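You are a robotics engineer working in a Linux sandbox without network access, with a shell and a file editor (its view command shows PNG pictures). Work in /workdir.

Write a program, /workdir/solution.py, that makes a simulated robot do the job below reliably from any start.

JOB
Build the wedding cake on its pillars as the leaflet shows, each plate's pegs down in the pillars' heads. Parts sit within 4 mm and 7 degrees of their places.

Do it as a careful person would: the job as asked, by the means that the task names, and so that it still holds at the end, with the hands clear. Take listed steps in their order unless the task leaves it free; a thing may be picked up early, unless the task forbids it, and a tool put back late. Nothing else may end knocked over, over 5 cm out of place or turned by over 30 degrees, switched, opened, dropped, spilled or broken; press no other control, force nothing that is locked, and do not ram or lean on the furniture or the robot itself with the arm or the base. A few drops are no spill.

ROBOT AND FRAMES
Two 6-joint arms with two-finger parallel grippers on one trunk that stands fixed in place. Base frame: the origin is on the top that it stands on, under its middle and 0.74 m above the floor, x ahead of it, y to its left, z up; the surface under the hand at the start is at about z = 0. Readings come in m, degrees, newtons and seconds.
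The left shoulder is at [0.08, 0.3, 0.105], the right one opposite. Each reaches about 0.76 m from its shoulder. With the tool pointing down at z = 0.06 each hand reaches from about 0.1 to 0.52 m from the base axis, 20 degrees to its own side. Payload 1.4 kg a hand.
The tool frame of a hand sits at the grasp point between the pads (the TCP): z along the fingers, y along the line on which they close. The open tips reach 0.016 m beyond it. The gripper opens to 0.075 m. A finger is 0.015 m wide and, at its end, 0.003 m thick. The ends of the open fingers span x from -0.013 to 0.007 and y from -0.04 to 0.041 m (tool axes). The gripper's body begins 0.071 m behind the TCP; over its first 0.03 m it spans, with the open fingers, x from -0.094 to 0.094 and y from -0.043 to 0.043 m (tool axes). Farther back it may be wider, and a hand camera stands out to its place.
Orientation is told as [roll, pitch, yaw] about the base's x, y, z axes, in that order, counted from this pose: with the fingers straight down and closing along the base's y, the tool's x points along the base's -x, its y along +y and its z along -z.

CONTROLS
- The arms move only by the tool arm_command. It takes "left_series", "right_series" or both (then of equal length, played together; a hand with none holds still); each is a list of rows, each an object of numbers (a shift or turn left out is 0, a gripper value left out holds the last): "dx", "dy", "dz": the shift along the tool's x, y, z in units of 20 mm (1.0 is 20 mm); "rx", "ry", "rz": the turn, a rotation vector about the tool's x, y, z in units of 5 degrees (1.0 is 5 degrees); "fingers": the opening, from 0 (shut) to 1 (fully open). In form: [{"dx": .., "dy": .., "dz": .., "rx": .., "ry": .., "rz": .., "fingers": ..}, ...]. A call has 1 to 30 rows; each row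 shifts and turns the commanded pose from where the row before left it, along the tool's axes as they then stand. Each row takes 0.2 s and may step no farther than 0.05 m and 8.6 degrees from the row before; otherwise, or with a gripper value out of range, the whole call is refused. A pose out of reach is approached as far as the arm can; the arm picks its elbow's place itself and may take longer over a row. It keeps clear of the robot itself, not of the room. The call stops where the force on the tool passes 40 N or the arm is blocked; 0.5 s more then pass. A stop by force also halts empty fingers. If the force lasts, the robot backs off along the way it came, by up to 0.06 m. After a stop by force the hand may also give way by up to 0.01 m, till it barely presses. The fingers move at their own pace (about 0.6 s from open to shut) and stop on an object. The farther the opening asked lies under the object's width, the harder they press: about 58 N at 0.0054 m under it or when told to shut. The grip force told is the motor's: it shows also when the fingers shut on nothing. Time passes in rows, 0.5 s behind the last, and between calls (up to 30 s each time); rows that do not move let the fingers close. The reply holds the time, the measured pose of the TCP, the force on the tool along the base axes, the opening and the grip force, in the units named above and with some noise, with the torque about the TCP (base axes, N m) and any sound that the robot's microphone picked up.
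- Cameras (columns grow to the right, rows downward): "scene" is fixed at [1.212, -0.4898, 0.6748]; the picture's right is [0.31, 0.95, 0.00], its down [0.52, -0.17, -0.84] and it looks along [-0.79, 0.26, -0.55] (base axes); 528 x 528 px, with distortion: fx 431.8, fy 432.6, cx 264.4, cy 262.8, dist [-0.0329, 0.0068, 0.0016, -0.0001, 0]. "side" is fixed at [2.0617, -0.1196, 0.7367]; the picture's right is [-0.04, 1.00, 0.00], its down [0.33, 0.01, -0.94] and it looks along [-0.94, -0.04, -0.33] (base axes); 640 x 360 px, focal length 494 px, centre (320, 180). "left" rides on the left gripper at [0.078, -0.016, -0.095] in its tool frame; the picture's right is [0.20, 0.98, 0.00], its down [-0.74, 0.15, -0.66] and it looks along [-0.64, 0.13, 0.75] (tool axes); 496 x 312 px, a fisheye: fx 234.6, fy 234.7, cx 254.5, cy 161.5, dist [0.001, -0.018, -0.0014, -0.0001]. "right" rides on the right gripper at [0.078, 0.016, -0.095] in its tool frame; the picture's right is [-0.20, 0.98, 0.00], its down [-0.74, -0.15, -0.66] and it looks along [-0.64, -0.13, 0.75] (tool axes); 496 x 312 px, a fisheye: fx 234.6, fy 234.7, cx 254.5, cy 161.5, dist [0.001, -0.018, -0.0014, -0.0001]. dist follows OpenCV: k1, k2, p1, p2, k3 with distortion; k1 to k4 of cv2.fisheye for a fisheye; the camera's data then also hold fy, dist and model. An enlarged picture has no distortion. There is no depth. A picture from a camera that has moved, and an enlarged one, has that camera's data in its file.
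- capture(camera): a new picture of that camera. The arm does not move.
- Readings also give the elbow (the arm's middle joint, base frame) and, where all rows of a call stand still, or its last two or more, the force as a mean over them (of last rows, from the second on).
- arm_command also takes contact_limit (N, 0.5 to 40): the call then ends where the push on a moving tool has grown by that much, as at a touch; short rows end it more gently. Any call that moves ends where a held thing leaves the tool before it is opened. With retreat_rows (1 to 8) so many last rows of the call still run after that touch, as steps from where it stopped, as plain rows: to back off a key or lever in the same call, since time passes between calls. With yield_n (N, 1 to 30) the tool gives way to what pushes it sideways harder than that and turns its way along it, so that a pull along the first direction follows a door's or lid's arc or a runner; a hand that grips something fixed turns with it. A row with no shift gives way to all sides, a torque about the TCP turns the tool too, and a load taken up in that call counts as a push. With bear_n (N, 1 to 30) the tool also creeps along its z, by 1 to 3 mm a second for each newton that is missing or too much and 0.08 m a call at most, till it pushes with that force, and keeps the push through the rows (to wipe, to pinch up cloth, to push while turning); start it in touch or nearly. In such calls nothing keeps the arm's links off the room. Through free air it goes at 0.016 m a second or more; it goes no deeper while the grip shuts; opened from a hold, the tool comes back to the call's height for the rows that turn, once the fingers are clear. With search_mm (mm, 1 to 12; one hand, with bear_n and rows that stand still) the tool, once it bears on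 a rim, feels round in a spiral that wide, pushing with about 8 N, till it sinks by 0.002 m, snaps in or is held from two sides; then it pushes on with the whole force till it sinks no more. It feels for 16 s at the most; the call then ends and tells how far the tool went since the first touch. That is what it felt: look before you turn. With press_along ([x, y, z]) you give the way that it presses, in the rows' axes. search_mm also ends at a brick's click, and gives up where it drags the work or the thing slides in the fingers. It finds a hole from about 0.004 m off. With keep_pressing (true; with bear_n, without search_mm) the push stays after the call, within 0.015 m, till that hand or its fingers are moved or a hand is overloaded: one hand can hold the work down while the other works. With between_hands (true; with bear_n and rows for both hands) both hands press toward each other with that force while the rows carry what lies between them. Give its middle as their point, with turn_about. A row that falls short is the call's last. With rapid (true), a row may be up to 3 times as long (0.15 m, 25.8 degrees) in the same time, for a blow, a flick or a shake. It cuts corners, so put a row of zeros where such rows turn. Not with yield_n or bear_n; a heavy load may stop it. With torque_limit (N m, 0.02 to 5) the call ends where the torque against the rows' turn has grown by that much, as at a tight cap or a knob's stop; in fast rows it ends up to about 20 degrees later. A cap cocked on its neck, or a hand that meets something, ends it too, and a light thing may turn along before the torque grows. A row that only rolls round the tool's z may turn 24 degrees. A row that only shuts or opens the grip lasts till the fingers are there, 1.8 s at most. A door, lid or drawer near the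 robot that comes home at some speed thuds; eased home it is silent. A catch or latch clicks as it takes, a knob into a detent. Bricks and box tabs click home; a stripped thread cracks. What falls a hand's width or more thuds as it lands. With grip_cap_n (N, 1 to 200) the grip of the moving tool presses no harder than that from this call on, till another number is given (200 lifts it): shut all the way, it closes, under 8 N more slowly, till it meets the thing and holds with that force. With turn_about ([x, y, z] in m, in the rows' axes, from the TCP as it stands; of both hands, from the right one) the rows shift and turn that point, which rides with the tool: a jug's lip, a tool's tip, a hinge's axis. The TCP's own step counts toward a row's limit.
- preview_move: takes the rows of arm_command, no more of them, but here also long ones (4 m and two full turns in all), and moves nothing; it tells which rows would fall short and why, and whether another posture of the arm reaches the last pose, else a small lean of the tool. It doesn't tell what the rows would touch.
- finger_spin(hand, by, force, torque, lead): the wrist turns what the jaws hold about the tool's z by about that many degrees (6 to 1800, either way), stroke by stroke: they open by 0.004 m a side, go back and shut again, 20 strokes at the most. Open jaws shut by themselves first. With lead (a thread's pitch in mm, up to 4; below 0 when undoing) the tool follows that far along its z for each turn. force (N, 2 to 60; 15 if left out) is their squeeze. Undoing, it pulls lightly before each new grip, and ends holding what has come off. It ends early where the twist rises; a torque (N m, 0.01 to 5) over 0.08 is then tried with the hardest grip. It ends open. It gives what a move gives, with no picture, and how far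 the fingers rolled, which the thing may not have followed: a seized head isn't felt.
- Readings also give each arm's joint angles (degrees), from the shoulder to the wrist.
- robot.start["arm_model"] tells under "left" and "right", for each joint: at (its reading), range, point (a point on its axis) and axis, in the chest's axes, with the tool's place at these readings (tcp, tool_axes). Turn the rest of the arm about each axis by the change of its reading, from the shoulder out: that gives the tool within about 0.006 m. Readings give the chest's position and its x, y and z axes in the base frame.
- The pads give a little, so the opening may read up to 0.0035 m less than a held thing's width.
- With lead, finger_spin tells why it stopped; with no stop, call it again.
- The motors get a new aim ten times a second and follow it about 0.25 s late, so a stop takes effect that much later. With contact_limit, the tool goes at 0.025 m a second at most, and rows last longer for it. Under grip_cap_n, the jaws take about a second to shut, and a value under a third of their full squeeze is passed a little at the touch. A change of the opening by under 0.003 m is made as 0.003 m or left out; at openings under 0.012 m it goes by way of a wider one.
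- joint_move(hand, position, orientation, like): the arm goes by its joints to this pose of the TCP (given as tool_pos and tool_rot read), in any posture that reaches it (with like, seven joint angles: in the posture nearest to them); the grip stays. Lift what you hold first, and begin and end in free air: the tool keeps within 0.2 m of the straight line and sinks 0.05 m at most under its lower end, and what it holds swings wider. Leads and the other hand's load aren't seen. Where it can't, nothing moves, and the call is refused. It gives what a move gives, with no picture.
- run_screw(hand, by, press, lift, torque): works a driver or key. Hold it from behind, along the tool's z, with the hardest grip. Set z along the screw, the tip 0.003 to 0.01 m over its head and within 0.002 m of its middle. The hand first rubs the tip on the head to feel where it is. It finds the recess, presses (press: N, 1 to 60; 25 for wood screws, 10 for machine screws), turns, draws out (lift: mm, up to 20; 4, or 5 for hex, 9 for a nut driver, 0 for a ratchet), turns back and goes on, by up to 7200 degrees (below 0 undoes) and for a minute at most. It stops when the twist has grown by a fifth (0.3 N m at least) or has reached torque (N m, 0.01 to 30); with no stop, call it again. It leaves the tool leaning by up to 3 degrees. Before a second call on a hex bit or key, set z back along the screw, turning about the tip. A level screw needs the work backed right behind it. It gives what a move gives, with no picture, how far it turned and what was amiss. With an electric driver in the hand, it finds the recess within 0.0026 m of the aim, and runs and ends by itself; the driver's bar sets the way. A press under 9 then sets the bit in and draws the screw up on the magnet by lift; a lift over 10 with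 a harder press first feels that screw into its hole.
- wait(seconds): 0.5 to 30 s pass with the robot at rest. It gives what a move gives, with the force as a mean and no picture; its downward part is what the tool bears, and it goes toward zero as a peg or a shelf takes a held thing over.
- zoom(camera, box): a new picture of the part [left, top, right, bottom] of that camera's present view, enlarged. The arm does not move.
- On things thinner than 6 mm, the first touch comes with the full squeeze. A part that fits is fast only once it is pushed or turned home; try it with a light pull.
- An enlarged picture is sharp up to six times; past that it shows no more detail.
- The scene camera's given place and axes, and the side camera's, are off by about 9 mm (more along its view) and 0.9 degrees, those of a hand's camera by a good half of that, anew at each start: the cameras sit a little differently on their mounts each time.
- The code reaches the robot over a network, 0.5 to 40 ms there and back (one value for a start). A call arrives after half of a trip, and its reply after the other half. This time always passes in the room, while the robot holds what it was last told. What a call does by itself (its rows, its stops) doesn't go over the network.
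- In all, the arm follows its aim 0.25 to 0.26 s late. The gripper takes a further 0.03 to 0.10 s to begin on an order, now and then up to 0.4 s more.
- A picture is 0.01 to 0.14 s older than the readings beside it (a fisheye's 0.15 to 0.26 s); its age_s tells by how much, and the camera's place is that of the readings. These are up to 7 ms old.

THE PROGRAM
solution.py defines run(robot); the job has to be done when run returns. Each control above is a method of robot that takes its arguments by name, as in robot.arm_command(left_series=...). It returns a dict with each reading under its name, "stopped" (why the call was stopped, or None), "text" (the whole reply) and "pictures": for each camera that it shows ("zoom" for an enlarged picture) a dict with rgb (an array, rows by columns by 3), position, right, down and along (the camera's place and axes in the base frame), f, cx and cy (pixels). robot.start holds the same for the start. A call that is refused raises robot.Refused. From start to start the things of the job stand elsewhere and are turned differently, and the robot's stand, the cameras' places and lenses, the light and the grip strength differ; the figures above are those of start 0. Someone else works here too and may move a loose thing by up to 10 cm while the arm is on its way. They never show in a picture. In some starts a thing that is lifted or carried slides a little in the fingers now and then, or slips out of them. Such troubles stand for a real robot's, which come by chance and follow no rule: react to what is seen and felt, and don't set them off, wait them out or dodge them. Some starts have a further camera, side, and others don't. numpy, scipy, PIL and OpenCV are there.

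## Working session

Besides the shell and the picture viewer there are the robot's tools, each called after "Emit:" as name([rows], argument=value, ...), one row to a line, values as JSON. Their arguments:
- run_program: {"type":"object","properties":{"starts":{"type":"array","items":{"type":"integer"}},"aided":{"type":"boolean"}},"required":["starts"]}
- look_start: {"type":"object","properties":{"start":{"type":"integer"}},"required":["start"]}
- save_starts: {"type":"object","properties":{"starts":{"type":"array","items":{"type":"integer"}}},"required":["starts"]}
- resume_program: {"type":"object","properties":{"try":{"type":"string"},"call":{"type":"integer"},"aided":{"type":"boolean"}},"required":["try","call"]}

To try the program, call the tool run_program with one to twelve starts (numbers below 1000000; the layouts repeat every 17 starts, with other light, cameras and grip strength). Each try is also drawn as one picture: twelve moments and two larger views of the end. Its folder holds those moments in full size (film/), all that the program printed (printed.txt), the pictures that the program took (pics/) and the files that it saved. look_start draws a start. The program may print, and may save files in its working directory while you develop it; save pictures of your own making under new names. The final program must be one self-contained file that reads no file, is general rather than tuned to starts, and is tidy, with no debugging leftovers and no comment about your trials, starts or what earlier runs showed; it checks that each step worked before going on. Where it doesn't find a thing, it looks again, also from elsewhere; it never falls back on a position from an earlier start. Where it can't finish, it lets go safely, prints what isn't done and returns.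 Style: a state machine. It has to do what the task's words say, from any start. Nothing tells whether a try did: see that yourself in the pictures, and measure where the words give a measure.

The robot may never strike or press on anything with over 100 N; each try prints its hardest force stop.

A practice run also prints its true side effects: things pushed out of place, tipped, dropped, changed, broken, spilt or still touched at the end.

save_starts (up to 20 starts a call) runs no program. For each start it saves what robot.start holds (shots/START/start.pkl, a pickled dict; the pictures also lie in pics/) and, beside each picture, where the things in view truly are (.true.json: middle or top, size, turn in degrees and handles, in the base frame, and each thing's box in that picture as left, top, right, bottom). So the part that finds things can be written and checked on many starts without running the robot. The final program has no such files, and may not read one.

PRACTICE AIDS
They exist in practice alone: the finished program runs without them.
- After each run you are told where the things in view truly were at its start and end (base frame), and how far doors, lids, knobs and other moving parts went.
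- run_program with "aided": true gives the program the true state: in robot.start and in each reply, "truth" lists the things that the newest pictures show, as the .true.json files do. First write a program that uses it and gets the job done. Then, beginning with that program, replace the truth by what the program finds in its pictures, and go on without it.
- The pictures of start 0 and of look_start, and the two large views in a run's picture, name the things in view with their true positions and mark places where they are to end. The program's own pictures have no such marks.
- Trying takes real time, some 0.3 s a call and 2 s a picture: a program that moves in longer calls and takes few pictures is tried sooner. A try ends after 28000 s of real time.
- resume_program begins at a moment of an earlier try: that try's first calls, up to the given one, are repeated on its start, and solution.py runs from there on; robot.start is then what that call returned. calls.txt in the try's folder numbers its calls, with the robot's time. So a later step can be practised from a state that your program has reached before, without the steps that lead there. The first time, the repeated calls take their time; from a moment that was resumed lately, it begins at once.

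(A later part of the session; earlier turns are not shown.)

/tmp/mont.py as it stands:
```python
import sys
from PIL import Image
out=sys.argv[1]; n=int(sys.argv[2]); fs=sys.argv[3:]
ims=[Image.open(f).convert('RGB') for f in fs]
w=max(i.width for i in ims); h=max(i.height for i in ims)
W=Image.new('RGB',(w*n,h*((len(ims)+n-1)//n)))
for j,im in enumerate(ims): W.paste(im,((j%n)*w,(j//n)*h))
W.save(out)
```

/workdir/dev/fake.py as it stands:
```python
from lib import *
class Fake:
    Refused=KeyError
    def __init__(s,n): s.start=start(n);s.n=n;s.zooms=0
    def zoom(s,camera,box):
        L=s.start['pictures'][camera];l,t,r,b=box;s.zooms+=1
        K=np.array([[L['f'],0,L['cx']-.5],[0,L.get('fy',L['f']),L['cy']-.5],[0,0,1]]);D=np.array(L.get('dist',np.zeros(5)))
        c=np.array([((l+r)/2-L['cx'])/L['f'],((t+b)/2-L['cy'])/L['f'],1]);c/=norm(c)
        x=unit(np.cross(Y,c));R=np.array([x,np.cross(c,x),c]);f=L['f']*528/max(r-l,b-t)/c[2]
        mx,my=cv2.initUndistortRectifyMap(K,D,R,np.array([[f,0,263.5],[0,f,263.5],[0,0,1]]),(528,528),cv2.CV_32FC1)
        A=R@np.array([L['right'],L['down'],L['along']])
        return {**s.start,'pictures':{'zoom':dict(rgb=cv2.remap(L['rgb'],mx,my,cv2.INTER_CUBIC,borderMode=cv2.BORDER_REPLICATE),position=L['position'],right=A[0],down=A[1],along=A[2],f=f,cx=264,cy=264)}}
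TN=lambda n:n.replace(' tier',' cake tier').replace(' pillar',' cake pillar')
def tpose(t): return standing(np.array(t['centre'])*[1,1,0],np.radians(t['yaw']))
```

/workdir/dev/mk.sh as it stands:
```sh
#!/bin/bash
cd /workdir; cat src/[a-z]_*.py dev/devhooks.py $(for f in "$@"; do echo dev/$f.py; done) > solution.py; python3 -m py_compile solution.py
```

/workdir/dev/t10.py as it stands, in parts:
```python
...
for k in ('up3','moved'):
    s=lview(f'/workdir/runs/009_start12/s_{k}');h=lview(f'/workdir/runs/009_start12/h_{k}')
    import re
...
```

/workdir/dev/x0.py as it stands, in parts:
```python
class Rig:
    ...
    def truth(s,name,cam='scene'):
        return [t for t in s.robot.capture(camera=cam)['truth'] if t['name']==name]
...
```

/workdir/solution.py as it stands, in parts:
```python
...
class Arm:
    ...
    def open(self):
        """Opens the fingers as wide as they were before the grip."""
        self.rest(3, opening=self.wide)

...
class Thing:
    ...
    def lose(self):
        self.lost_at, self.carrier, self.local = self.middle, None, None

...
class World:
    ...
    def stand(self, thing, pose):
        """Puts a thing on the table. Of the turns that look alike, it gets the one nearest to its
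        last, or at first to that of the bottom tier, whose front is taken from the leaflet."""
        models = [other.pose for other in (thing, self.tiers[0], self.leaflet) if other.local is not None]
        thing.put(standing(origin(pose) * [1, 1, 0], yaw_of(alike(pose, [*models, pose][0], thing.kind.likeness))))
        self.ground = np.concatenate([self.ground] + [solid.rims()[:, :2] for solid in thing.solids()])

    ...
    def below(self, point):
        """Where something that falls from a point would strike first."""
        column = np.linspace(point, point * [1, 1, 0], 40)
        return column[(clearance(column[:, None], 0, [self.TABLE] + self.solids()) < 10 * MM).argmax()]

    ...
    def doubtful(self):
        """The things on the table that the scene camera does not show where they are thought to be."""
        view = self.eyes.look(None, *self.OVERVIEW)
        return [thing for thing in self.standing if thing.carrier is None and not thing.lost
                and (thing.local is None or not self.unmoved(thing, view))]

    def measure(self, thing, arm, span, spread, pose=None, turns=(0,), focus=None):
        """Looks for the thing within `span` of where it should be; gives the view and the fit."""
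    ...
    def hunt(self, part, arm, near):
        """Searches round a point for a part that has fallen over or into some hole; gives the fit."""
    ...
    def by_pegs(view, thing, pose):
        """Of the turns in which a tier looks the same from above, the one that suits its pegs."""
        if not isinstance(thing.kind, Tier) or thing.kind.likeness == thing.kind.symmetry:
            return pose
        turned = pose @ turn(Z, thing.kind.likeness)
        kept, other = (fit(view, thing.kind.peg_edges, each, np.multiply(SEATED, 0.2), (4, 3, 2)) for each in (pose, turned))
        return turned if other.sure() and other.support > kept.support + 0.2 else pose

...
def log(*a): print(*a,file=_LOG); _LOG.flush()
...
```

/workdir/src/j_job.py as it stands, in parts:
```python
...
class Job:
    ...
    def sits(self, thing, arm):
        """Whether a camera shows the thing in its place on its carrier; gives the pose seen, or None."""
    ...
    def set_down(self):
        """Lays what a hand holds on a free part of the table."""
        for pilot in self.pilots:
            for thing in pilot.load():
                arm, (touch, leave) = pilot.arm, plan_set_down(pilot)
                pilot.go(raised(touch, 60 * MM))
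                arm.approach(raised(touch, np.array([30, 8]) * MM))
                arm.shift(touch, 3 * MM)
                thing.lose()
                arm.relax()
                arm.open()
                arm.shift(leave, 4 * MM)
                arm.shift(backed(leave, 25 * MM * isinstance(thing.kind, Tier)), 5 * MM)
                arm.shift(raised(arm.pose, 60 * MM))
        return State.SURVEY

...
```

```bash
cd /workdir; python3 - <<'E'
def sub(f,a,b,n=1):
    s=open('/workdir/'+f).read();assert s.count(a)>=1,(f,a);assert n==0 or s.count(a)==n,(f,a,s.count(a));open('/workdir/'+f,'w').write(s.replace(a,b))
sub('src/j_job.py','''        """Lays what a hand holds on a free part of the table."""
''','''        """Lays what a hand holds on a free part of the table."""
        self.fumbles = 0
''')
E
dev/mk.sh trace inject; python3 -m pyflakes solution.py 2>/dev/null | head; cd /tmp && python3 - <<'E'
import sys;sys.path.insert(0,'/workdir/dev')
ns={};exec(compile(open('/workdir/solution.py').read(),'sol','exec'),ns)
from fake import Fake,truth,tpose,TN
import numpy as np,time
R=Fake(0);J=ns['Job'](R);ns['_J'][0]=J;W=J.world;t=truth(0)
for th in W.things[:6]: W.stand(th,tpose(t[TN(th.kind.name)][0]))
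p=W.parts[0];p.lose();t0=time.time()
F=W.hunt(p,None,W.below(p.lost_at+[0,0,.07]));print(F.merit,time.time()-t0,open('/tmp/log.txt').read())
print(W.doubtful());top=W.tiers[2];v,F=W.measure(top,None,.005,ns['LOOSE']);print(W.by_pegs(v,top,F.pose));print(J.sits(W.parts[1],None))
E
```

```text
0.2222222222222222 7.302600145339966     001_HUNT_scene [ 0.279 -0.017  0.039] []
   002__tall_pillar_scene s=0.09 n=176 sh=0.89 [273.3 -21.3  32.3] yaw 132.1 lean 4.87   
   003__tall_pillar_scene s=0.22 n=162 sh=1.00 [315.6  39.3  83.2] yaw 61.0 lean 89.05   
   004__tall_pillar_scene s=0.19 n=85 sh=0.53 [251.8  74.7  42.4] yaw 61.5 lean 87.58   
   005__tall_pillar_scene s=0.14 n=84 sh=0.47 [193.5 -41.5  12.6] yaw 83.6 lean 89.76   
   006__tall_pillar_scene s=0.09 n=183 sh=0.96 [ 376.9 -116.3   89.6] yaw 41.1 lean 98.76   
    hunt merit 0.22 [315.6  39.3  83.2] yaw 61.0 lean 89.05

[<Thing object at 0x7fdd168bb0e0>, <Thing object at 0x7fdd15cc4e10>, <Thing object at 0x7fdd15cc4f50>, <Thing object at 0x7fdd168df820>, <Thing object at 0x7fdd168defd0>, <Thing object at 0x7fdd30e6c5f0>]
[[-0.6699 -0.7417 -0.0337  0.4631]
 [ 0.7425 -0.6693 -0.0279 -0.3903]
 [-0.0018 -0.0437  0.999   0.0012]
 [ 0.      0.      0.      1.    ]]
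None
```

Emit:
run_program(starts=[34,35,36,37,38,39,40,41,42,43,44,45], aided=true)

```text
start 34: the program ran to its end; ended at 924 s after 758 calls; force stops 0; side effects: none; picture: runs/018_start34/film.png
truly, at the start (base frame, m): bottom cake tier middle [0.376, -0.157, 0.036], turned 133.0 degrees; middle cake tier middle [0.599, -0.284, 0.034], turned 138.0 degrees; top cake tier middle [0.46, -0.392, 0.031], turned 131.0 degrees; tall cake pillar middle [0.278, -0.017, 0.048], turned -48.0 degrees; tall cake pillar middle [0.238, 0.028, 0.048], turned -48.0 degrees; tall cake pillar middle [0.198, 0.073, 0.048], turned -48.0 degrees; short cake pillar middle [0.323, 0.023, 0.04], turned -48.0 degrees; short cake pillar middle [0.283, 0.068, 0.04], turned -48.0 degrees; short cake pillar middle [0.243, 0.113, 0.04], turned -48.0 degrees; rose posy middle [0.198, -0.094, 0.04], turned -41.0 degrees; heart topper middle [0.13, -0.035, 0.048], turned 139.0 degrees; pillar block middle [0.261, 0.048, 0.016], turned 132.0 degrees; leaflet middle [0.388, -0.636, 0.133], turned 147.0 degrees; trimmings block middle [0.164, -0.065, 0.016], turned 139.0 degrees
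truly, at the end (base frame, m): bottom cake tier middle [0.376, -0.157, 0.036], turned 133.0 degrees; middle cake tier middle [0.376, -0.157, 0.15], turned 132.0 degrees; top cake tier middle [0.375, -0.156, 0.242], turned -107.0 degrees; tall cake pillar middle [0.336, -0.195, 0.089], turned -77.0 degrees; tall cake pillar middle [0.429, -0.173, 0.089], turned -97.0 degrees; tall cake pillar middle [0.364, -0.104, 0.089], turned -46.0 degrees; short cake pillar middle [0.351, -0.179, 0.192], turned -79.0 degrees; short cake pillar middle [0.369, -0.123, 0.192], turned -78.0 degrees; short cake pillar middle [0.408, -0.166, 0.192], turned -89.0 degrees; rose posy middle [0.376, -0.157, 0.081], turned -26.0 degrees; heart topper middle [0.376, -0.156, 0.289], turned -46.0 degrees
The cake is built.

start 35: the program ran to its end; ended at 1069 s after 845 calls; force stops 1, the hardest at 40 N; side effects: none; picture: runs/018_start35/film.png
truly, at the start (base frame, m): bottom cake tier middle [0.359, -0.142, 0.036], turned 130.0 degrees; middle cake tier middle [0.613, -0.281, 0.034], turned 140.0 degrees; top cake tier middle [0.444, -0.372, 0.031], turned 137.0 degrees; tall cake pillar middle [0.254, 0.025, 0.048], turned -47.0 degrees; tall cake pillar middle [0.212, 0.069, 0.048], turned -47.0 degrees; tall cake pillar middle [0.171, 0.112, 0.048], turned -47.0 degrees; short cake pillar middle [0.297, 0.066, 0.04], turned -47.0 degrees; short cake pillar middle [0.256, 0.11, 0.04], turned -47.0 degrees; short cake pillar middle [0.215, 0.153, 0.04], turned -47.0 degrees; rose posy middle [0.182, -0.044, 0.04], turned -37.0 degrees; heart topper middle [0.109, 0.01, 0.048], turned 143.0 degrees; pillar block middle [0.234, 0.089, 0.016],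 turned 133.0 degrees; leaflet middle [0.388, -0.64, 0.133], turned 122.0 degrees; trimmings block middle [0.146, -0.017, 0.016], turned 143.0 degrees
truly, at the end (base frame, m): bottom cake tier middle [0.359, -0.142, 0.036], turned 130.0 degrees; middle cake tier middle [0.36, -0.14, 0.15], turned 130.0 degrees; top cake tier middle [0.359, -0.139, 0.242], turned -110.0 degrees; tall cake pillar middle [0.411, -0.16, 0.089], turned -81.0 degrees; tall cake pillar middle [0.318, -0.177, 0.089], turned -90.0 degrees; tall cake pillar middle [0.35, -0.087, 0.089], turned -90.0 degrees; short cake pillar middle [0.334, -0.162, 0.192], turned -80.0 degrees; short cake pillar middle [0.392, -0.151, 0.192], turned -89.0 degrees; short cake pillar middle [0.354, -0.106, 0.192], turned -80.0 degrees; rose posy middle [0.359, -0.142, 0.081], turned -81.0 degrees; heart topper middle [0.36, -0.139, 0.289], turned -49.0 degrees; pillar block middle [0.234, 0.089, 0.016], turned 133.0 degrees
Trouble in CALIBRATE: the left arm stopped: stopped in row 15 (left hand): the force on the tool passed its limit at 40 N (the readings are from after the stop); the commanded pose is now the measured one.
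Trouble in SEAT: the top tier's seat cannot be reached with this grip.
Trouble in SEAT: the top tier's seat cannot be reached with this grip.
The cake is built.

start 36: the program ran to its end; ended at 820 s after 705 calls; force stops 4, the hardest at 55 N; side effects: none; picture: runs/018_start36/film.png
truly, at the start (base frame, m): bottom cake tier middle [0.383, -0.16, 0.036], turned 138.0 degrees; middle cake tier middle [0.63, -0.297, 0.034], turned 134.0 degrees; top cake tier middle [0.473, -0.422, 0.031], turned 110.0 degrees; tall cake pillar middle [0.3, 0.046, 0.048], turned -29.0 degrees; tall cake pillar middle [0.247, 0.075, 0.048], turned -29.0 degrees; tall cake pillar middle [0.195, 0.105, 0.048], turned -29.0 degrees; short cake pillar middle [0.329, 0.099, 0.04], turned -29.0 degrees; short cake pillar middle [0.277, 0.128, 0.04], turned -29.0 degrees; short cake pillar middle [0.224, 0.157, 0.04], turned -29.0 degrees; rose posy middle [0.146, -0.155, 0.04], turned -46.0 degrees; heart topper middle [0.084, -0.09, 0.048], turned 134.0 degrees; pillar block middle [0.262, 0.102, 0.016], turned 151.0 degrees; leaflet middle [0.294, -0.558, 0.133], turned 144.0 degrees; trimmings block middle [0.115, -0.123, 0.016], turned 134.0 degrees
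truly, at the end (base frame, m): bottom cake tier middle [0.383, -0.16, 0.036], turned 138.0 degrees; middle cake tier middle [0.63, -0.297, 0.034], turned 134.0 degrees; top cake tier middle [0.473, -0.422, 0.031], turned 110.0 degrees; tall cake pillar middle [0.3, 0.046, 0.048], turned -29.0 degrees; tall cake pillar middle [0.247, 0.075, 0.048], turned -29.0 degrees; tall cake pillar middle [0.195, 0.105, 0.048], turned -29.0 degrees; short cake pillar middle [0.329, 0.099, 0.04], turned -29.0 degrees; short cake pillar middle [0.277, 0.128, 0.04], turned -29.0 degrees; short cake pillar middle [0.224, 0.157, 0.04], turned -29.0 degrees; rose posy middle [0.186, -0.192, 0.016], turned -76.0 degrees; heart topper middle [0.084, -0.09, 0.048], turned 134.0 degrees; leaflet middle [0.294, -0.558, 0.133], turned 144.0 degrees; pillar block middle [0.262, 0.102, 0.016], turned 151.0 degrees
Trouble in SEAT: injected drop.
Trouble in SEEK: the right arm stopped: stopped in row 18 (right hand): the force on the tool passed its limit at 52 N (the readings are from after the stop); the commanded pose is now the measured one.
Trouble in SEEK: the right arm stopped: stopped in row 18 (right hand): the force on the tool passed its limit at 55 N (the readings are from after the stop); the commanded pose is now the measured one.
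Trouble in SEEK: the right arm stopped: stopped in row 15 (right hand): the force on the tool passed its limit at 40 N (the readings are from after the stop); the commanded pose is now the measured one.
Trouble in SEEK: the right arm stopped: stopped in row 17 (right hand): the force on the tool passed its limit at 40 N (the readings are from after the stop); the commanded pose is now the measured one.
The rose posy is not to be found.
Not done: rose posy, tall pillar, tall pillar, tall pillar, middle tier, short pillar, short pillar, short pillar, top tier, heart topper.

start 37: the program ran to its end; ended at 1037 s after 859 calls; force stops 0; side effects: none; picture: runs/018_start37/film.png
truly, at the start (base frame, m): bottom cake tier middle [0.351, -0.162, 0.036], turned 135.0 degrees; middle cake tier middle [0.604, -0.277, 0.034], turned 132.0 degrees; top cake tier middle [0.458, -0.389, 0.031], turned 130.0 degrees; tall cake pillar middle [0.264, 0.035, 0.048], turned -38.0 degrees; tall cake pillar middle [0.217, 0.072, 0.048], turned -38.0 degrees; tall cake pillar middle [0.169, 0.109, 0.048], turned -38.0 degrees; short cake pillar middle [0.301, 0.083, 0.04], turned -38.0 degrees; short cake pillar middle [0.253, 0.12, 0.04], turned -38.0 degrees; short cake pillar middle [0.206, 0.156, 0.04], turned -38.0 degrees; rose posy middle [0.144, -0.016, 0.04], turned -65.0 degrees; heart topper middle [0.105, 0.066, 0.048], turned 115.0 degrees; pillar block middle [0.235, 0.096, 0.016], turned 142.0 degrees; leaflet middle [0.398, -0.591, 0.133], turned 134.0 degrees; trimmings block middle [0.124, 0.025, 0.016], turned 115.0 degrees
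truly, at the end (base frame, m): bottom cake tier middle [0.351, -0.162, 0.036], turned 135.0 degrees; middle cake tier middle [0.352, -0.161, 0.15], turned 135.0 degrees; top cake tier middle [0.35, -0.159, 0.242], turned -105.0 degrees; tall cake pillar middle [0.404, -0.175, 0.089], turned -85.0 degrees; tall cake pillar middle [0.337, -0.109, 0.089], turned -35.0 degrees; tall cake pillar middle [0.312, -0.201, 0.089], turned -93.0 degrees; short cake pillar middle [0.384, -0.169, 0.192], turned -76.0 degrees; short cake pillar middle [0.327, -0.185, 0.192], turned -177.0 degrees; short cake pillar middle [0.342, -0.128, 0.192], turned -82.0 degrees; rose posy middle [0.351, -0.162, 0.081], turned -112.0 degrees; heart topper middle [0.351, -0.159, 0.289], turned -44.0 degrees; leaflet middle [0.398, -0.591, 0.133], turned 134.0 degrees
Trouble in SEAT: injected drop.
Trouble in SEAT: injected drop.
The cake is built.

start 38: the program ran to its end; ended at 558 s after 414 calls; force stops 0; side effects: none; picture: runs/018_start38/film.png
truly, at the start (base frame, m): bottom cake tier middle [0.404, -0.15, 0.036], turned 146.0 degrees; middle cake tier middle [0.646, -0.333, 0.034], turned 135.0 degrees; top cake tier middle [0.476, -0.414, 0.031], turned 136.0 degrees; tall cake pillar middle [0.258, 0.009, 0.048], turned -53.0 degrees; tall cake pillar middle [0.222, 0.057, 0.048], turned -53.0 degrees; tall cake pillar middle [0.185, 0.105, 0.048], turned -53.0 degrees; short cake pillar middle [0.306, 0.046, 0.04], turned -53.0 degrees; short cake pillar middle [0.269, 0.093, 0.04], turned -53.0 degrees; short cake pillar middle [0.233, 0.141, 0.04], turned -53.0 degrees; rose posy middle [0.193, -0.081, 0.04], turned -29.0 degrees; heart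 topper middle [0.114, -0.037, 0.048], turned 151.0 degrees; leaflet middle [0.292, -0.536, 0.133], turned 121.0 degrees; pillar block middle [0.245, 0.075, 0.016], turned 127.0 degrees; trimmings block middle [0.154, -0.059, 0.016], turned 151.0 degrees
truly, at the end (base frame, m): bottom cake tier middle [0.404, -0.15, 0.036], turned 146.0 degrees; middle cake tier middle [0.646, -0.333, 0.034], turned 135.0 degrees; top cake tier middle [0.476, -0.414, 0.031], turned 136.0 degrees; tall cake pillar middle [0.374, -0.196, 0.089], turned -86.0 degrees; tall cake pillar middle [0.172, -0.145, 0.012], turned 137.0 degrees; tall cake pillar middle [0.459, -0.153, 0.089], turned -92.0 degrees; short cake pillar middle [0.306, 0.046, 0.04], turned -53.0 degrees; short cake pillar middle [0.269, 0.093, 0.04], turned -53.0 degrees; short cake pillar middle [0.233, 0.141, 0.04], turned -53.0 degrees; rose posy middle [0.404, -0.151, 0.081], turned -64.0 degrees; heart topper middle [0.114, -0.037, 0.048], turned 151.0 degrees; leaflet middle [0.292, -0.536, 0.133], turned 121.0 degrees
Trouble in SEAT: injected drop.
Trouble in PICK: no grip on the tall pillar can be reached.
Trouble in PICK: no grip on the tall pillar can be reached.
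Trouble in PICK: no grip on the tall pillar can be reached.
Trouble in PICK: no grip on the tall pillar can be reached.
Trouble in PICK: no grip on the tall pillar can be reached.
Trouble in PICK: no grip on the tall pillar can be reached.
Trouble in PICK: no grip on the tall pillar can be reached.
Trouble in PICK: no grip on the tall pillar can be reached.
Trouble in PICK: no grip on the tall pillar can be reached.
Trouble in PICK: no grip on the tall pillar can be reached.
Trouble in PICK: no grip on the tall pillar can be reached.
Not done: tall pillar, middle tier, short pillar, short pillar, short pillar, top tier, heart topper.

start 39: the program ran to its end; ended at 1124 s after 927 calls; force stops 0; side effects: none; picture: runs/018_start39/film.png
truly, at the start (base frame, m): bottom cake tier middle [0.368, -0.205, 0.036], turned 132.0 degrees; middle cake tier middle [0.655, -0.324, 0.034], turned 142.0 degrees; top cake tier middle [0.482, -0.439, 0.031], turned 127.0 degrees; tall cake pillar middle [0.261, 0.009, 0.048], turned -48.0 degrees; tall cake pillar middle [0.221, 0.053, 0.048], turned -48.0 degrees; tall cake pillar middle [0.18, 0.097, 0.048], turned -48.0 degrees; short cake pillar middle [0.305, 0.049, 0.04], turned -48.0 degrees; short cake pillar middle [0.265, 0.093, 0.04], turned -48.0 degrees; short cake pillar middle [0.225, 0.138, 0.04], turned -48.0 degrees; rose posy middle [0.165, -0.115, 0.04], turned -71.0 degrees; heart topper middle [0.136, -0.03, 0.048], turned 109.0 degrees; leaflet middle [0.284, -0.515, 0.133], turned 139.0 degrees; pillar block middle [0.243, 0.073, 0.016], turned 132.0 degrees; trimmings block middle [0.15, -0.073, 0.016], turned 109.0 degrees
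truly, at the end (base frame, m): bottom cake tier middle [0.368, -0.205, 0.036], turned 132.0 degrees; middle cake tier middle [0.367, -0.204, 0.15], turned -107.0 degrees; top cake tier middle [0.367, -0.205, 0.242], turned -108.0 degrees; tall cake pillar middle [0.327, -0.241, 0.089], turned -98.0 degrees; tall cake pillar middle [0.421, -0.222, 0.089], turned -98.0 degrees; tall cake pillar middle [0.356, -0.151, 0.089], turned -49.0 degrees; short cake pillar middle [0.4, -0.214, 0.192], turned -82.0 degrees; short cake pillar middle [0.343, -0.227, 0.192], turned -99.0 degrees; short cake pillar middle [0.36, -0.171, 0.192], turned -97.0 degrees; rose posy middle [0.368, -0.204, 0.081], turned -88.0 degrees; heart topper middle [0.367, -0.205, 0.289], turned -47.0 degrees; leaflet middle [0.284, -0.515, 0.133], turned 139.0 degrees
Trouble in HAND_OVER: there is no place to hand the middle tier over.
Trouble in HAND_OVER: there is no place to hand the middle tier over.
Trouble in HAND_OVER: there is no place to hand the middle tier over.
Trouble in HAND_OVER: there is no place to hand the middle tier over.
Trouble in SEAT: injected drop.
Trouble in SEAT: injected drop.
The cake is built.

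start 40: the program ran to its end; ended at 932 s after 782 calls; force stops 0; side effects: none; picture: runs/018_start40/film.png
truly, at the start (base frame, m): bottom cake tier middle [0.38, -0.164, 0.036], turned 130.0 degrees; middle cake tier middle [0.647, -0.323, 0.034], turned 125.0 degrees; top cake tier middle [0.466, -0.398, 0.031], turned 140.0 degrees; tall cake pillar middle [0.254, 0.032, 0.048], turned -59.0 degrees; tall cake pillar middle [0.223, 0.084, 0.048], turned -59.0 degrees; tall cake pillar middle [0.192, 0.136, 0.048], turned -59.0 degrees; short cake pillar middle [0.305, 0.063, 0.04], turned -59.0 degrees; short cake pillar middle [0.275, 0.115, 0.04], turned -59.0 degrees; short cake pillar middle [0.244, 0.166, 0.04], turned -59.0 degrees; rose posy middle [0.146, -0.111, 0.04], turned -57.0 degrees; heart topper middle [0.097, -0.036, 0.048], turned 123.0 degrees; pillar block middle [0.249, 0.099, 0.016], turned 121.0 degrees; leaflet middle [0.367, -0.613, 0.133], turned 131.0 degrees; trimmings block middle [0.121, -0.073, 0.016], turned 123.0 degrees
truly, at the end (base frame, m): bottom cake tier middle [0.38, -0.164, 0.036], turned 130.0 degrees; middle cake tier middle [0.381, -0.163, 0.15], turned 131.0 degrees; top cake tier middle [0.383, -0.163, 0.242], turned -108.0 degrees; tall cake pillar middle [0.432, -0.182, 0.089], turned -103.0 degrees; tall cake pillar middle [0.37, -0.109, 0.089], turned -72.0 degrees; tall cake pillar middle [0.338, -0.2, 0.089], turned -110.0 degrees; short cake pillar middle [0.414, -0.174, 0.192], turned -91.0 degrees; short cake pillar middle [0.356, -0.185, 0.192], turned -94.0 degrees; short cake pillar middle [0.375, -0.129, 0.192], turned -88.0 degrees; rose posy middle [0.379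, -0.164, 0.081], turned -84.0 degrees; heart topper middle [0.383, -0.163, 0.289], turned -48.0 degrees; leaflet middle [0.367, -0.613, 0.133], turned 131.0 degrees
Trouble in SEAT: injected set down.
Trouble in SET_DOWN: there is no free place on the table.
The cake is built.

start 41: the program ran to its end; ended at 993 s after 805 calls; force stops 0; side effects: none; picture: runs/018_start41/film.png
truly, at the start (base frame, m): bottom cake tier middle [0.355, -0.19, 0.036], turned 142.0 degrees; middle cake tier middle [0.624, -0.309, 0.034], turned 138.0 degrees; top cake tier middle [0.487, -0.421, 0.031], turned 142.0 degrees; tall cake pillar middle [0.284, 0.044, 0.048], turned -29.0 degrees; tall cake pillar middle [0.232, 0.073, 0.048], turned -29.0 degrees; tall cake pillar middle [0.179, 0.102, 0.048], turned -29.0 degrees; short cake pillar middle [0.313, 0.097, 0.04], turned -29.0 degrees; short cake pillar middle [0.261, 0.126, 0.04], turned -29.0 degrees; short cake pillar middle [0.208, 0.155, 0.04], turned -29.0 degrees; rose posy middle [0.195, -0.057, 0.04], turned -18.0 degrees; heart topper middle [0.11, -0.029, 0.048], turned 162.0 degrees; pillar block middle [0.246, 0.099, 0.016], turned 151.0 degrees; leaflet middle [0.252, -0.543, 0.133], turned 133.0 degrees; trimmings block middle [0.153, -0.043, 0.016], turned 162.0 degrees
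truly, at the end (base frame, m): bottom cake tier middle [0.355, -0.19, 0.036], turned 142.0 degrees; middle cake tier middle [0.357, -0.189, 0.15], turned 142.0 degrees; top cake tier middle [0.355, -0.188, 0.242], turned -98.0 degrees; tall cake pillar middle [0.335, -0.139, 0.089], turned -47.0 degrees; tall cake pillar middle [0.41, -0.198, 0.089], turned -80.0 degrees; tall cake pillar middle [0.322, -0.234, 0.089], turned -78.0 degrees; short cake pillar middle [0.344, -0.157, 0.192], turned -61.0 degrees; short cake pillar middle [0.39, -0.194, 0.192], turned -78.0 degrees; short cake pillar middle [0.336, -0.216, 0.192], turned -89.0 degrees; rose posy middle [0.355, -0.19, 0.081], turned -58.0 degrees; heart topper middle [0.434, -0.451, 0.009], turned 61.0 degrees; leaflet middle [0.251, -0.548, 0.133], turned 134.0 degrees
Trouble in HAND_OVER: injected set down.
Trouble in SEAT: injected set down.
Trouble in PICK: no grip on the heart topper can be reached.
Trouble in PICK: no grip on the heart topper can be reached.
Trouble in PICK: no grip on the heart topper can be reached.
Trouble in PICK: no grip on the heart topper can be reached.
Trouble in PICK: no grip on the heart topper can be reached.
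Trouble in PICK: no grip on the heart topper can be reached.
Trouble in PICK: no grip on the heart topper can be reached.
Trouble in PICK: no grip on the heart topper can be reached.
Trouble in PICK: no grip on the heart topper can be reached.
Trouble in PICK: no grip on the heart topper can be reached.
Not done: heart topper.

start 42: the program ran to its end; ended at 1029 s after 884 calls; force stops 0; side effects: none; picture: runs/018_start42/film.png
truly, at the start (base frame, m): bottom cake tier middle [0.378, -0.184, 0.036], turned 133.0 degrees; middle cake tier middle [0.66, -0.328, 0.034], turned 143.0 degrees; top cake tier middle [0.452, -0.443, 0.031], turned 146.0 degrees; tall cake pillar middle [0.315, 0.025, 0.048], turned -35.0 degrees; tall cake pillar middle [0.266, 0.06, 0.048], turned -35.0 degrees; tall cake pillar middle [0.217, 0.094, 0.048], turned -35.0 degrees; short cake pillar middle [0.35, 0.074, 0.04], turned -35.0 degrees; short cake pillar middle [0.301, 0.109, 0.04], turned -35.0 degrees; short cake pillar middle [0.252, 0.143, 0.04], turned -35.0 degrees; rose posy middle [0.162, -0.153, 0.04], turned -27.0 degrees; heart topper middle [0.082, -0.112, 0.048], turned 153.0 degrees; pillar block middle [0.283, 0.084, 0.016], turned 145.0 degrees; trimmings block middle [0.122, -0.133, 0.016], turned 153.0 degrees; leaflet middle [0.315, -0.64, 0.133], turned 139.0 degrees
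truly, at the end (base frame, m): bottom cake tier middle [0.378, -0.184, 0.036], turned 133.0 degrees; middle cake tier middle [0.376, -0.184, 0.15], turned 133.0 degrees; top cake tier middle [0.374, -0.184, 0.242], turned -108.0 degrees; tall cake pillar middle [0.365, -0.13, 0.089], turned -78.0 degrees; tall cake pillar middle [0.43, -0.2, 0.089], turned -85.0 degrees; tall cake pillar middle [0.337, -0.222, 0.089], turned -104.0 degrees; short cake pillar middle [0.408, -0.194, 0.192], turned -77.0 degrees; short cake pillar middle [0.368, -0.15, 0.192], turned -68.0 degrees; short cake pillar middle [0.351, -0.207, 0.192], turned -89.0 degrees; rose posy middle [0.378, -0.184, 0.081], turned -36.0 degrees; heart topper middle [0.374, -0.185, 0.289], turned -48.0 degrees
Trouble in SEAT: injected set down.
The cake is built.

start 43: the program ran to its end; ended at 1673 s after 1326 calls; force stops 0; side effects: none; picture: runs/018_start43/film.png
truly, at the start (base frame, m): bottom cake tier middle [0.412, -0.123, 0.036], turned 131.0 degrees; middle cake tier middle [0.602, -0.278, 0.034], turned 139.0 degrees; top cake tier middle [0.446, -0.407, 0.031], turned 114.0 degrees; tall cake pillar middle [0.258, 0.038, 0.048], turned -58.0 degrees; tall cake pillar middle [0.226, 0.088, 0.048], turned -58.0 degrees; tall cake pillar middle [0.194, 0.139, 0.048], turned -58.0 degrees; short cake pillar middle [0.308, 0.07, 0.04], turned -58.0 degrees; short cake pillar middle [0.276, 0.12, 0.04], turned -58.0 degrees; short cake pillar middle [0.244, 0.171, 0.04], turned -58.0 degrees; rose posy middle [0.222, -0.193, 0.04], turned -49.0 degrees; heart topper middle [0.162, -0.125, 0.048], turned 131.0 degrees; pillar block middle [0.251, 0.104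, 0.016], turned 122.0 degrees; trimmings block middle [0.192, -0.159, 0.016], turned 131.0 degrees; leaflet middle [0.336, -0.629, 0.133], turned 121.0 degrees
truly, at the end (base frame, m): bottom cake tier middle [0.412, -0.123, 0.036], turned 131.0 degrees; middle cake tier middle [0.414, -0.123, 0.15], turned 132.0 degrees; top cake tier middle [0.415, -0.121, 0.242], turned -108.0 degrees; tall cake pillar middle [0.465, -0.14, 0.089], turned -89.0 degrees; tall cake pillar middle [0.402, -0.07, 0.089], turned -68.0 degrees; tall cake pillar middle [0.371, -0.159, 0.089], turned -108.0 degrees; short cake pillar middle [0.447, -0.133, 0.192], turned -92.0 degrees; short cake pillar middle [0.389, -0.145, 0.192], turned -92.0 degrees; short cake pillar middle [0.408, -0.089, 0.192], turned -99.0 degrees; rose posy middle [0.412, -0.123, 0.081], turned -23.0 degrees; heart topper middle [0.425, -0.538, 0.013], turned 99.0 degrees; trimmings block middle [0.192, -0.159, 0.016], turned 132.0 degrees
Trouble in SEAT: injected drop.
Trouble in SEAT: injected drop.
Trouble in CHECK: the heart topper does not sit in its place.
Trouble in CHECK: the heart topper does not sit in its place.
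The heart topper is not to be found.
Not done: heart topper.

start 44: the program ran to its end; ended at 793 s after 638 calls; force stops 1, the hardest at 40 N; side effects: none; picture: runs/018_start44/film.png
truly, at the start (base frame, m): bottom cake tier middle [0.379, -0.162, 0.036], turned 133.0 degrees; middle cake tier middle [0.635, -0.338, 0.034], turned 138.0 degrees; top cake tier middle [0.467, -0.43, 0.031], turned 136.0 degrees; tall cake pillar middle [0.248, 0.036, 0.048], turned -62.0 degrees; tall cake pillar middle [0.22, 0.089, 0.048], turned -62.0 degrees; tall cake pillar middle [0.192, 0.142, 0.048], turned -62.0 degrees; short cake pillar middle [0.301, 0.064, 0.04], turned -62.0 degrees; short cake pillar middle [0.273, 0.117, 0.04], turned -62.0 degrees; short cake pillar middle [0.245, 0.17, 0.04], turned -62.0 degrees; rose posy middle [0.193, -0.078, 0.04], turned -60.0 degrees; heart topper middle [0.148, 0.0, 0.048], turned 120.0 degrees; pillar block middle [0.246, 0.103, 0.016], turned 118.0 degrees; leaflet middle [0.39, -0.628, 0.133], turned 133.0 degrees; trimmings block middle [0.171, -0.039, 0.016], turned 120.0 degrees
truly, at the end (base frame, m): bottom cake tier middle [0.379, -0.162, 0.036], turned 133.0 degrees; middle cake tier middle [0.635, -0.338, 0.034], turned 138.0 degrees; top cake tier middle [0.467, -0.43, 0.031], turned 136.0 degrees; tall cake pillar middle [0.248, 0.036, 0.048], turned -62.0 degrees; tall cake pillar middle [0.22, 0.089, 0.048], turned -62.0 degrees; tall cake pillar middle [0.192, 0.142, 0.048], turned -62.0 degrees; short cake pillar middle [0.301, 0.064, 0.04], turned -62.0 degrees; short cake pillar middle [0.273, 0.117, 0.04], turned -62.0 degrees; short cake pillar middle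 [0.245, 0.17, 0.04], turned -62.0 degrees; rose posy middle [0.178, -0.367, 0.015], turned -67.0 degrees; heart topper middle [0.146, 0.0, 0.048], turned 118.0 degrees
Trouble in SEAT: injected drop.
Trouble in PICK: the fingers did not close on the rose posy.
Trouble in PICK: the rose posy is not where it was.
Trouble in PICK: the fingers did not close on the rose posy.
Trouble in PICK: the fingers did not close on the rose posy.
Trouble in PICK: the rose posy is not to be seen in the fingers.
Trouble in SEAT: the rose posy is not to be seen in the fingers.
Trouble in SEAT: the rose posy is not to be seen in the fingers.
Trouble in SEAT: the rose posy is not to be seen in the fingers.
Trouble in SEEK: the right arm stopped: stopped in row 21 (right hand): the arm was blocked (forearm on something outside); the commanded pose is now the measured one.
Trouble in SEEK: the right arm stopped: stopped in row 21 (right hand): the force on the tool passed its limit at 40 N (the readings are from after the stop); the commanded pose is now the measured one.
Not done: rose posy, tall pillar, tall pillar, tall pillar, middle tier, short pillar, short pillar, short pillar, top tier, heart topper.

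start 45: the program ran to its end; ended at 1258 s after 1137 calls; force stops 4, the hardest at 54 N; side effects: none; picture: runs/018_start45/film.png
truly, at the start (base frame, m): bottom cake tier middle [0.406, -0.145, 0.036], turned 133.0 degrees; middle cake tier middle [0.609, -0.298, 0.034], turned 136.0 degrees; top cake tier middle [0.505, -0.431, 0.031], turned 131.0 degrees; tall cake pillar middle [0.27, 0.036, 0.048], turned -47.0 degrees; tall cake pillar middle [0.229, 0.08, 0.048], turned -47.0 degrees; tall cake pillar middle [0.187, 0.124, 0.048], turned -47.0 degrees; short cake pillar middle [0.313, 0.077, 0.04], turned -47.0 degrees; short cake pillar middle [0.272, 0.121, 0.04], turned -47.0 degrees; short cake pillar middle [0.231, 0.165, 0.04], turned -47.0 degrees; rose posy middle [0.166, -0.062, 0.04], turned -71.0 degrees; heart topper middle [0.136, 0.023, 0.048], turned 109.0 degrees; pillar block middle [0.25, 0.101, 0.016], turned 133.0 degrees; leaflet middle [0.305, -0.57, 0.133], turned 148.0 degrees; trimmings block middle [0.151, -0.019, 0.016], turned 109.0 degrees
truly, at the end (base frame, m): bottom cake tier middle [0.406, -0.145, 0.036], turned 133.0 degrees; middle cake tier middle [0.609, -0.298, 0.034], turned 136.0 degrees; top cake tier middle [0.505, -0.431, 0.031], turned 131.0 degrees; tall cake pillar middle [0.27, 0.036, 0.048], turned -47.0 degrees; tall cake pillar middle [0.229, 0.08, 0.048], turned -47.0 degrees; tall cake pillar middle [0.187, 0.124, 0.048], turned -47.0 degrees; short cake pillar middle [0.313, 0.077, 0.04], turned -47.0 degrees; short cake pillar middle [0.272, 0.121, 0.04], turned -47.0 degrees; short cake pillar middle [0.231, 0.165, 0.04], turned -47.0 degrees; rose posy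 middle [0.333, -0.353, 0.016], turned -131.0 degrees; heart topper middle [0.136, 0.023, 0.048], turned 109.0 degrees; leaflet middle [0.305, -0.57, 0.133], turned 148.0 degrees; pillar block middle [0.25, 0.101, 0.016], turned 133.0 degrees
Trouble in SEAT: injected set down.
Trouble in SEEK: the right arm stopped: stopped in row 19 (right hand): the force on the tool passed its limit at 46 N (the readings are from after the stop); the commanded pose is now the measured one.
Trouble in SEEK: the right arm stopped: stopped in row 17 (right hand): the force on the tool passed its limit at 40 N (the readings are from after the stop); the commanded pose is now the measured one.
Trouble in SEEK: the right arm stopped: stopped in row 19 (right hand): the force on the tool passed its limit at 40 N (the readings are from after the stop); the commanded pose is now the measured one.
Trouble in SEEK: the right arm stopped: stopped in row 18 (right hand): the force on the tool passed its limit at 54 N (the readings are from after the stop); the commanded pose is now the measured one.
Trouble in PICK: no grip on the rose posy can be reached.
Trouble in PICK: no grip on the rose posy can be reached.
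Trouble in PICK: no grip on the rose posy can be reached.
Trouble in PICK: no grip on the rose posy can be reached.
Trouble in PICK: no grip on the rose posy can be reached.
Trouble in PICK: no grip on the rose posy can be reached.
Not done: rose posy, tall pillar, tall pillar, tall pillar, middle tier, short pillar, short pillar, short pillar, top tier, heart topper.
```

```bash
cd /workdir; for s in 35 36 44 45; do echo "--- $s"; grep -E "route|stopped in|elbow|joint angles" runs/018_start$s/log.txt | grep -v "^ *play" | grep -B1 -A0 -E "stopped in" | cut -c1-200 | head -12; done; grep -A22 -m1 "passed its limit" runs/018_start35/log.txt | cut -c1-260; ls runs/018_start35 | grep TROUBLE;  ls runs/018_start36 | grep TROUBLE_scene
```

```text
--- 35
    route left 2 [-41.  59.  19.  71. 138. -29.]
!! TROUBLE calibrate the left arm stopped: stopped in row 15 (left hand): the force on the tool passed its limit at 40 N (the readings are from after the stop); the commanded pose is now the measured 
--- 36
    route right 2 [-123.  -10.   98.   77.   90.  -82.]
!! TROUBLE seek the right arm stopped: stopped in row 18 (right hand): the force on the tool passed its limit at 52 N (the readings are from after the stop); the commanded pose is now the measured one
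--
    route right 3 [-121.  -14.  105.   78.   80.  -84.]
!! TROUBLE seek the right arm stopped: stopped in row 18 (right hand): the force on the tool passed its limit at 55 N (the readings are from after the stop); the commanded pose is now the measured one
--
    route right 2 [-124.  -10.   98.   76.   90.  -82.]
!! TROUBLE seek the right arm stopped: stopped in row 15 (right hand): the force on the tool passed its limit at 40 N (the readings are from after the stop); the commanded pose is now the measured one
--
    route right 2 [-124.  -10.   98.   76.   90.  -82.]
!! TROUBLE seek the right arm stopped: stopped in row 17 (right hand): the force on the tool passed its limit at 40 N (the readings are from after the stop); the commanded pose is now the measured one
--- 44
    route right 2 [-87.  -2.  97.  70.  87. -54.]
!! TROUBLE seek the right arm stopped: stopped in row 21 (right hand): the arm was blocked (forearm on something outside); the commanded pose is now the measured one
--
    route right 2 [-87.  -2.  97.  70.  87. -54.]
!! TROUBLE seek the right arm stopped: stopped in row 21 (right hand): the force on the tool passed its limit at 40 N (the readings are from after the stop); the commanded pose is now the measured one
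--- 45
    route right 3 [-92.   5.  90.  76.  82. -68.]
!! TROUBLE seek the right arm stopped: stopped in row 19 (right hand): the force on the tool passed its limit at 46 N (the readings are from after the stop); the commanded pose is now the measured one
--
    route right 2 [-92.   5.  90.  76.  82. -68.]
!! TROUBLE seek the right arm stopped: stopped in row 17 (right hand): the force on the tool passed its limit at 40 N (the readings are from after the stop); the commanded pose is now the measured one
--
    route right 3 [-92.   5.  90.  76.  82. -68.]
!! TROUBLE seek the right arm stopped: stopped in row 19 (right hand): the force on the tool passed its limit at 40 N (the readings are from after the stop); the commanded pose is now the measured one
--
    route right 3 [-92.   5.  90.  76.  82. -68.]
!! TROUBLE seek the right arm stopped: stopped in row 18 (right hand): the force on the tool passed its limit at 54 N (the readings are from after the stop); the commanded pose is now the measured one
!! TROUBLE calibrate the left arm stopped: stopped in row 15 (left hand): the force on the tool passed its limit at 40 N (the readings are from after the stop); the commanded pose is now the measured one
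== recover 0 t 139.1 cpu 49
      play3 75 right t 140.3 p [ 331.3 -307.9  423.7] read-cmd [-0.1 -0.3  0.6] [-0.13  0.   -0.27] F [0.8, 0.1, 1.1] T [-0.02, 0.0, -0.04] w 0.075 0.1 
      play3 75 left t 141.5 p [ 374.8 -141.6  133. ] read-cmd [0.  0.1 0. ] [0. 0. 0.] F [4.5, -3.7, 0.4] T [0.03, 0.04, 0.01] w 0.075 0.0 
      play1  left t 142.2 p [ 374.8 -141.6  133. ] read-cmd [ 0.   0.1 -0. ] [-0. -0.  0.] F [4.9, -3.1, 1.4] T [0.02, 0.04, -0.03] w 0.075 0.0 
== survey 0 t 142.2 cpu 49
    route left 1 [  0. -20.  70.  65.  90.   0.]
      play17  left t 146.3 p [344.1 291.6 390.8] read-cmd [-3.5  0.9 -0.6] [-0.45 -0.6   0.1 ] F [-0.1, -0.8, 2.1] T [0.02, 0.07, -0.07] w 0.075 0.1 
== calibrate 0 t 146.3 cpu 50
    route left 1 [-51.  14.  84.  48.  98. -28.]
      play15 75 left t 150.5 p [297.  -66.2 173.8] read-cmd [0.4 0.1 1.5] [-0.42 -0.95  0.18] F [-3.7, 3.8, -2.0] T [-0.02, 0.03, 0.03] w 0.075 0.0 
      play1  left t 151.2 p [297.  -66.3 173.2] read-cmd [0.4 0.  0.9] [-0.3  -0.89  0.13] F [-1.9, 1.9, -1.0] T [-0.03, 0.01, 0.02] w 0.075 0.1 
   032_calibrate_bottom_tier_left s=0.79 n=474 sh=0.98 [ 361.2 -172.6   32.8] yaw 129.7 lean 6.88 d [ -0.3 -22.6  32.8] [-4.69 -5.04 -0.63] TRUE [ -1. -28.  33.] yaw 130.0 tilt 0 
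    fingers 033_calibrate_fingers 0.92 [ 4.6  0.   1.5  1.7 -1.1  3. ]
    route left 2 [-30.  31.  75.  33. 160. -33.]
      play11 75 left t 155.7 p [385.9 -62.9 207.4] read-cmd [-0.   0.6  1.9] [-0.35 -0.98  0.31] F [-6.5, 2.2, -1.1] T [-0.01, -0.07, 0.09] w 0.075 0.1 
      play1  left t 156.4 p [385.5 -62.7 207.2] read-cmd [-0.4  0.8  1.6] [-0.16 -0.73  0.33] F [-3.5, 0.8, -0.4] T [-0.02, -0.01, -0.01] w 0.075 0.1 
   034_calibrate_bottom_tier_left s=0.83 n=446 sh=0.94 [ 361.1 -148.1   -4.2] yaw 130.6 lean 0.19 d [-0.4  2.  -4.2] [-0.11 -0.15  0.13] TRUE [ 2. -6. -4.] yaw 130.0 tilt 0 
    fingers 035_calibrate_fingers 0.88 [ 4.  -0.6  1.5  1.9 -1.1  2.8]
    route left 2 [-34.   9. 113.  -9. 140.  99.]
      play24 75 left t 163.1 p [436.7 -57.6 177.1] read-cmd [-0.6  1.   1.3] [-0.09 -0.27  0.01] F [2.7, -0.8, -0.1] T [-0.05, 0.03, 0.05] w 0.075 0.1 
      play1  left t 163.8 p [436.8 -57.6 177. ] read-cmd [-0.5  1.   1.2] [-0.09 -0.27  0.01] F [3.5, -0.8, -0.6] T [0.01, 0.01, 0.01] w 0.075 0.1 
   036_calibrate_bottom_tier_left s=0.84 n=395 sh=0.80 [ 362.6 -150.2    1.8] yaw 130.6 lean 0.21 d [ 1.2 -0.2  1.8] [-0.13 -0.17  0.18] TRUE [ 3. -8.  2.] yaw 130.0 tilt 0 
029_TROUBLE_scene.jpg
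030_TROUBLE_left.jpg
031_TROUBLE_right.jpg
130_TROUBLE_scene.jpg
131_TROUBLE_left.jpg
132_TROUBLE_right.jpg
133_TROUBLE_scene.jpg
134_TROUBLE_left.jpg
135_TROUBLE_right.jpg
039_TROUBLE_scene.jpg
093_TROUBLE_scene.jpg
147_TROUBLE_scene.jpg
201_TROUBLE_scene.jpg
255_TROUBLE_scene.jpg
```

```bash
cd /workdir; grep -B24 -m1 "passed its limit" runs/018_start35/log.txt | grep -v -E "^(right|chest)" | cut -c1-230; python3 /tmp/mont.py /tmp/m.png 3 runs/018_start35/029_TROUBLE_scene.jpg runs/018_start35/030_TROUBLE_left.jpg runs/018_start36/039_TROUBLE_scene.jpg $(ls runs/018_start45/*TROUBLE_scene.jpg | sed -n 2p) $(ls runs/018_start44/*TROUBLE_scene.jpg | tail -1) runs/018_start38/$(ls runs/018_start38 | grep TROUBLE_scene | tail -1)
```

```text
    fingers 022_calibrate_fingers 0.91 [ 3.7 -0.6  1.5  1.8 -1.   2.8]
    route left 2 [-34.   9. 113.  -9. 140.  99.]
      play23 75 left t 105.0 p [437.4 -59.1 175.7] read-cmd [ 0.5 -0.3  0. ] [ 0.07  0.05 -0.12] F [-1.1, -0.1, -1.5] T [-0.06, 0.03, 0.06] w 0.075 0.0 
      play1  left t 105.7 p [437.4 -59.  175.8] read-cmd [ 0.5 -0.2  0. ] [ 0.07  0.05 -0.12] F [0.7, -0.1, -1.6] T [-0.02, 0.01, 0.0] w 0.075 0.0 
   023_calibrate_bottom_tier_left s=0.83 n=393 sh=0.79 [ 362.3 -150.2    1.6] yaw 130.5 lean 0.21 d [ 0.8 -0.2  1.6] [-0.12 -0.17  0.03] TRUE [ 3. -8.  2.] yaw 130.0 tilt 0 
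    fingers 024_calibrate_fingers 0.83 [ 3.8 -1.7  1.6  1.6 -0.9  2.9]
    route left 2 [-44.  -3. 125. -16. 112. -74.]
      play26 75 left t 113.1 p [332.5 -80.6 192.7] read-cmd [-0.2  0.4  2.1] [-0.17 -0.43 -0.24] F [1.3, -0.6, 0.0] T [0.0, -0.06, 0.0] w 0.075 0.0 
      play1  left t 113.9 p [332.4 -80.6 192.7] read-cmd [-0.3  0.4  2.1] [-0.17 -0.43 -0.24] F [-0.2, 1.2, 1.8] T [-0.01, -0.02, -0.02] w 0.075 0.3 
   025_calibrate_bottom_tier_left s=0.81 n=442 sh=0.95 [ 358.2 -150.    -0.4] yaw 130.2 lean 0.19 d [-3.2  0.  -0.4] [ 0.18  0.07 -0.18] TRUE [-1. -8. -0.] yaw 130.0 tilt 0 
    route left 2 [-60.  -6. 132. -20.  77.  76.]
      play27 75 left t 120.9 p [370.5 -41.6 172. ] read-cmd [0.  0.1 0.4] [-0.33  0.01  0.13] F [0.9, 0.1, 2.3] T [0.01, 0.07, -0.04] w 0.075 0.1 
      play1  left t 121.6 p [370.3 -41.7 171.9] read-cmd [-0.1  0.   0.3] [-0.4   0.08  0.03] F [-0.2, 0.6, 1.4] T [0.01, 0.05, 0.0] w 0.075 0.0 
   026_calibrate_bottom_tier_left s=0.86 n=367 sh=0.74 [ 362.3 -148.3    2.1] yaw 130.7 lean 0.20 d [0.9 1.7 2.1] [-0.12  0.16  0.24] TRUE [ 3. -6.  2.] yaw 130.0 tilt 0 
    route left 1 [-71.  29.  63.  57.  42.  29.]
      play9 75 left t 125.0 p [356.9 -71.6 207.7] read-cmd [1. 1. 1.] [-0.32 -0.01 -0.17] F [-0.6, 8.0, -4.2] T [-0.02, 0.05, -0.06] w 0.075 0.0 
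      play1  left t 125.7 p [356.9 -71.6 208.2] read-cmd [1.  1.  1.5] [-0.32 -0.01 -0.17] F [-0.8, 3.6, -1.1] T [0.01, 0.04, -0.05] w 0.075 0.1 
   027_calibrate_bottom_tier_left s=0.69 n=348 sh=0.75 [ 361.  -149.5    2.5] yaw 130.1 lean 0.58 d [-0.4  0.5  2.5] [-0.45 -0.36 -0.29] TRUE [ 2. -7.  2.] yaw 130.0 tilt 0 
    route left 1 [ -54.   43.   42.   63.   75. -103.]
      play22 75 left t 131.5 p [ 416.4 -151.6  155.3] read-cmd [0.7 0.8 0.9] [ 0.09 -0.2  -0.29] F [-6.2, 9.5, -3.6] T [-0.01, -0.03, -0.02] w 0.075 0.0 
      play1  left t 132.2 p [ 416.5 -151.7  155.9] read-cmd [0.7 0.7 1.6] [-0.05 -0.22 -0.3 ] F [-2.5, 4.8, -1.6] T [0.01, -0.03, -0.02] w 0.075 0.0 
   028_calibrate_bottom_tier_left s=0.88 n=342 sh=0.83 [ 363.7 -151.2    0.5] yaw 130.9 lean 0.13 d [ 2.3 -1.2  0.5] [-0.08  0.1   0.5 ] TRUE [ 5. -9.  0.] yaw 130.0 tilt 0 
    route left 2 [-41.  59.  19.  71. 138. -29.]
      play15 75 left t 139.1 p [ 374.8 -141.7  133. ] read-cmd [0. 0. 0.] [0. 0. 0.] F [6.5, -3.8, 1.2] T [0.02, 0.06, -0.03] w 0.075 0.0 
!! TROUBLE calibrate the left arm stopped: stopped in row 15 (left hand): the force on the tool passed its limit at 40 N (the readings are from after the stop); the commanded pose is now the measured one
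```

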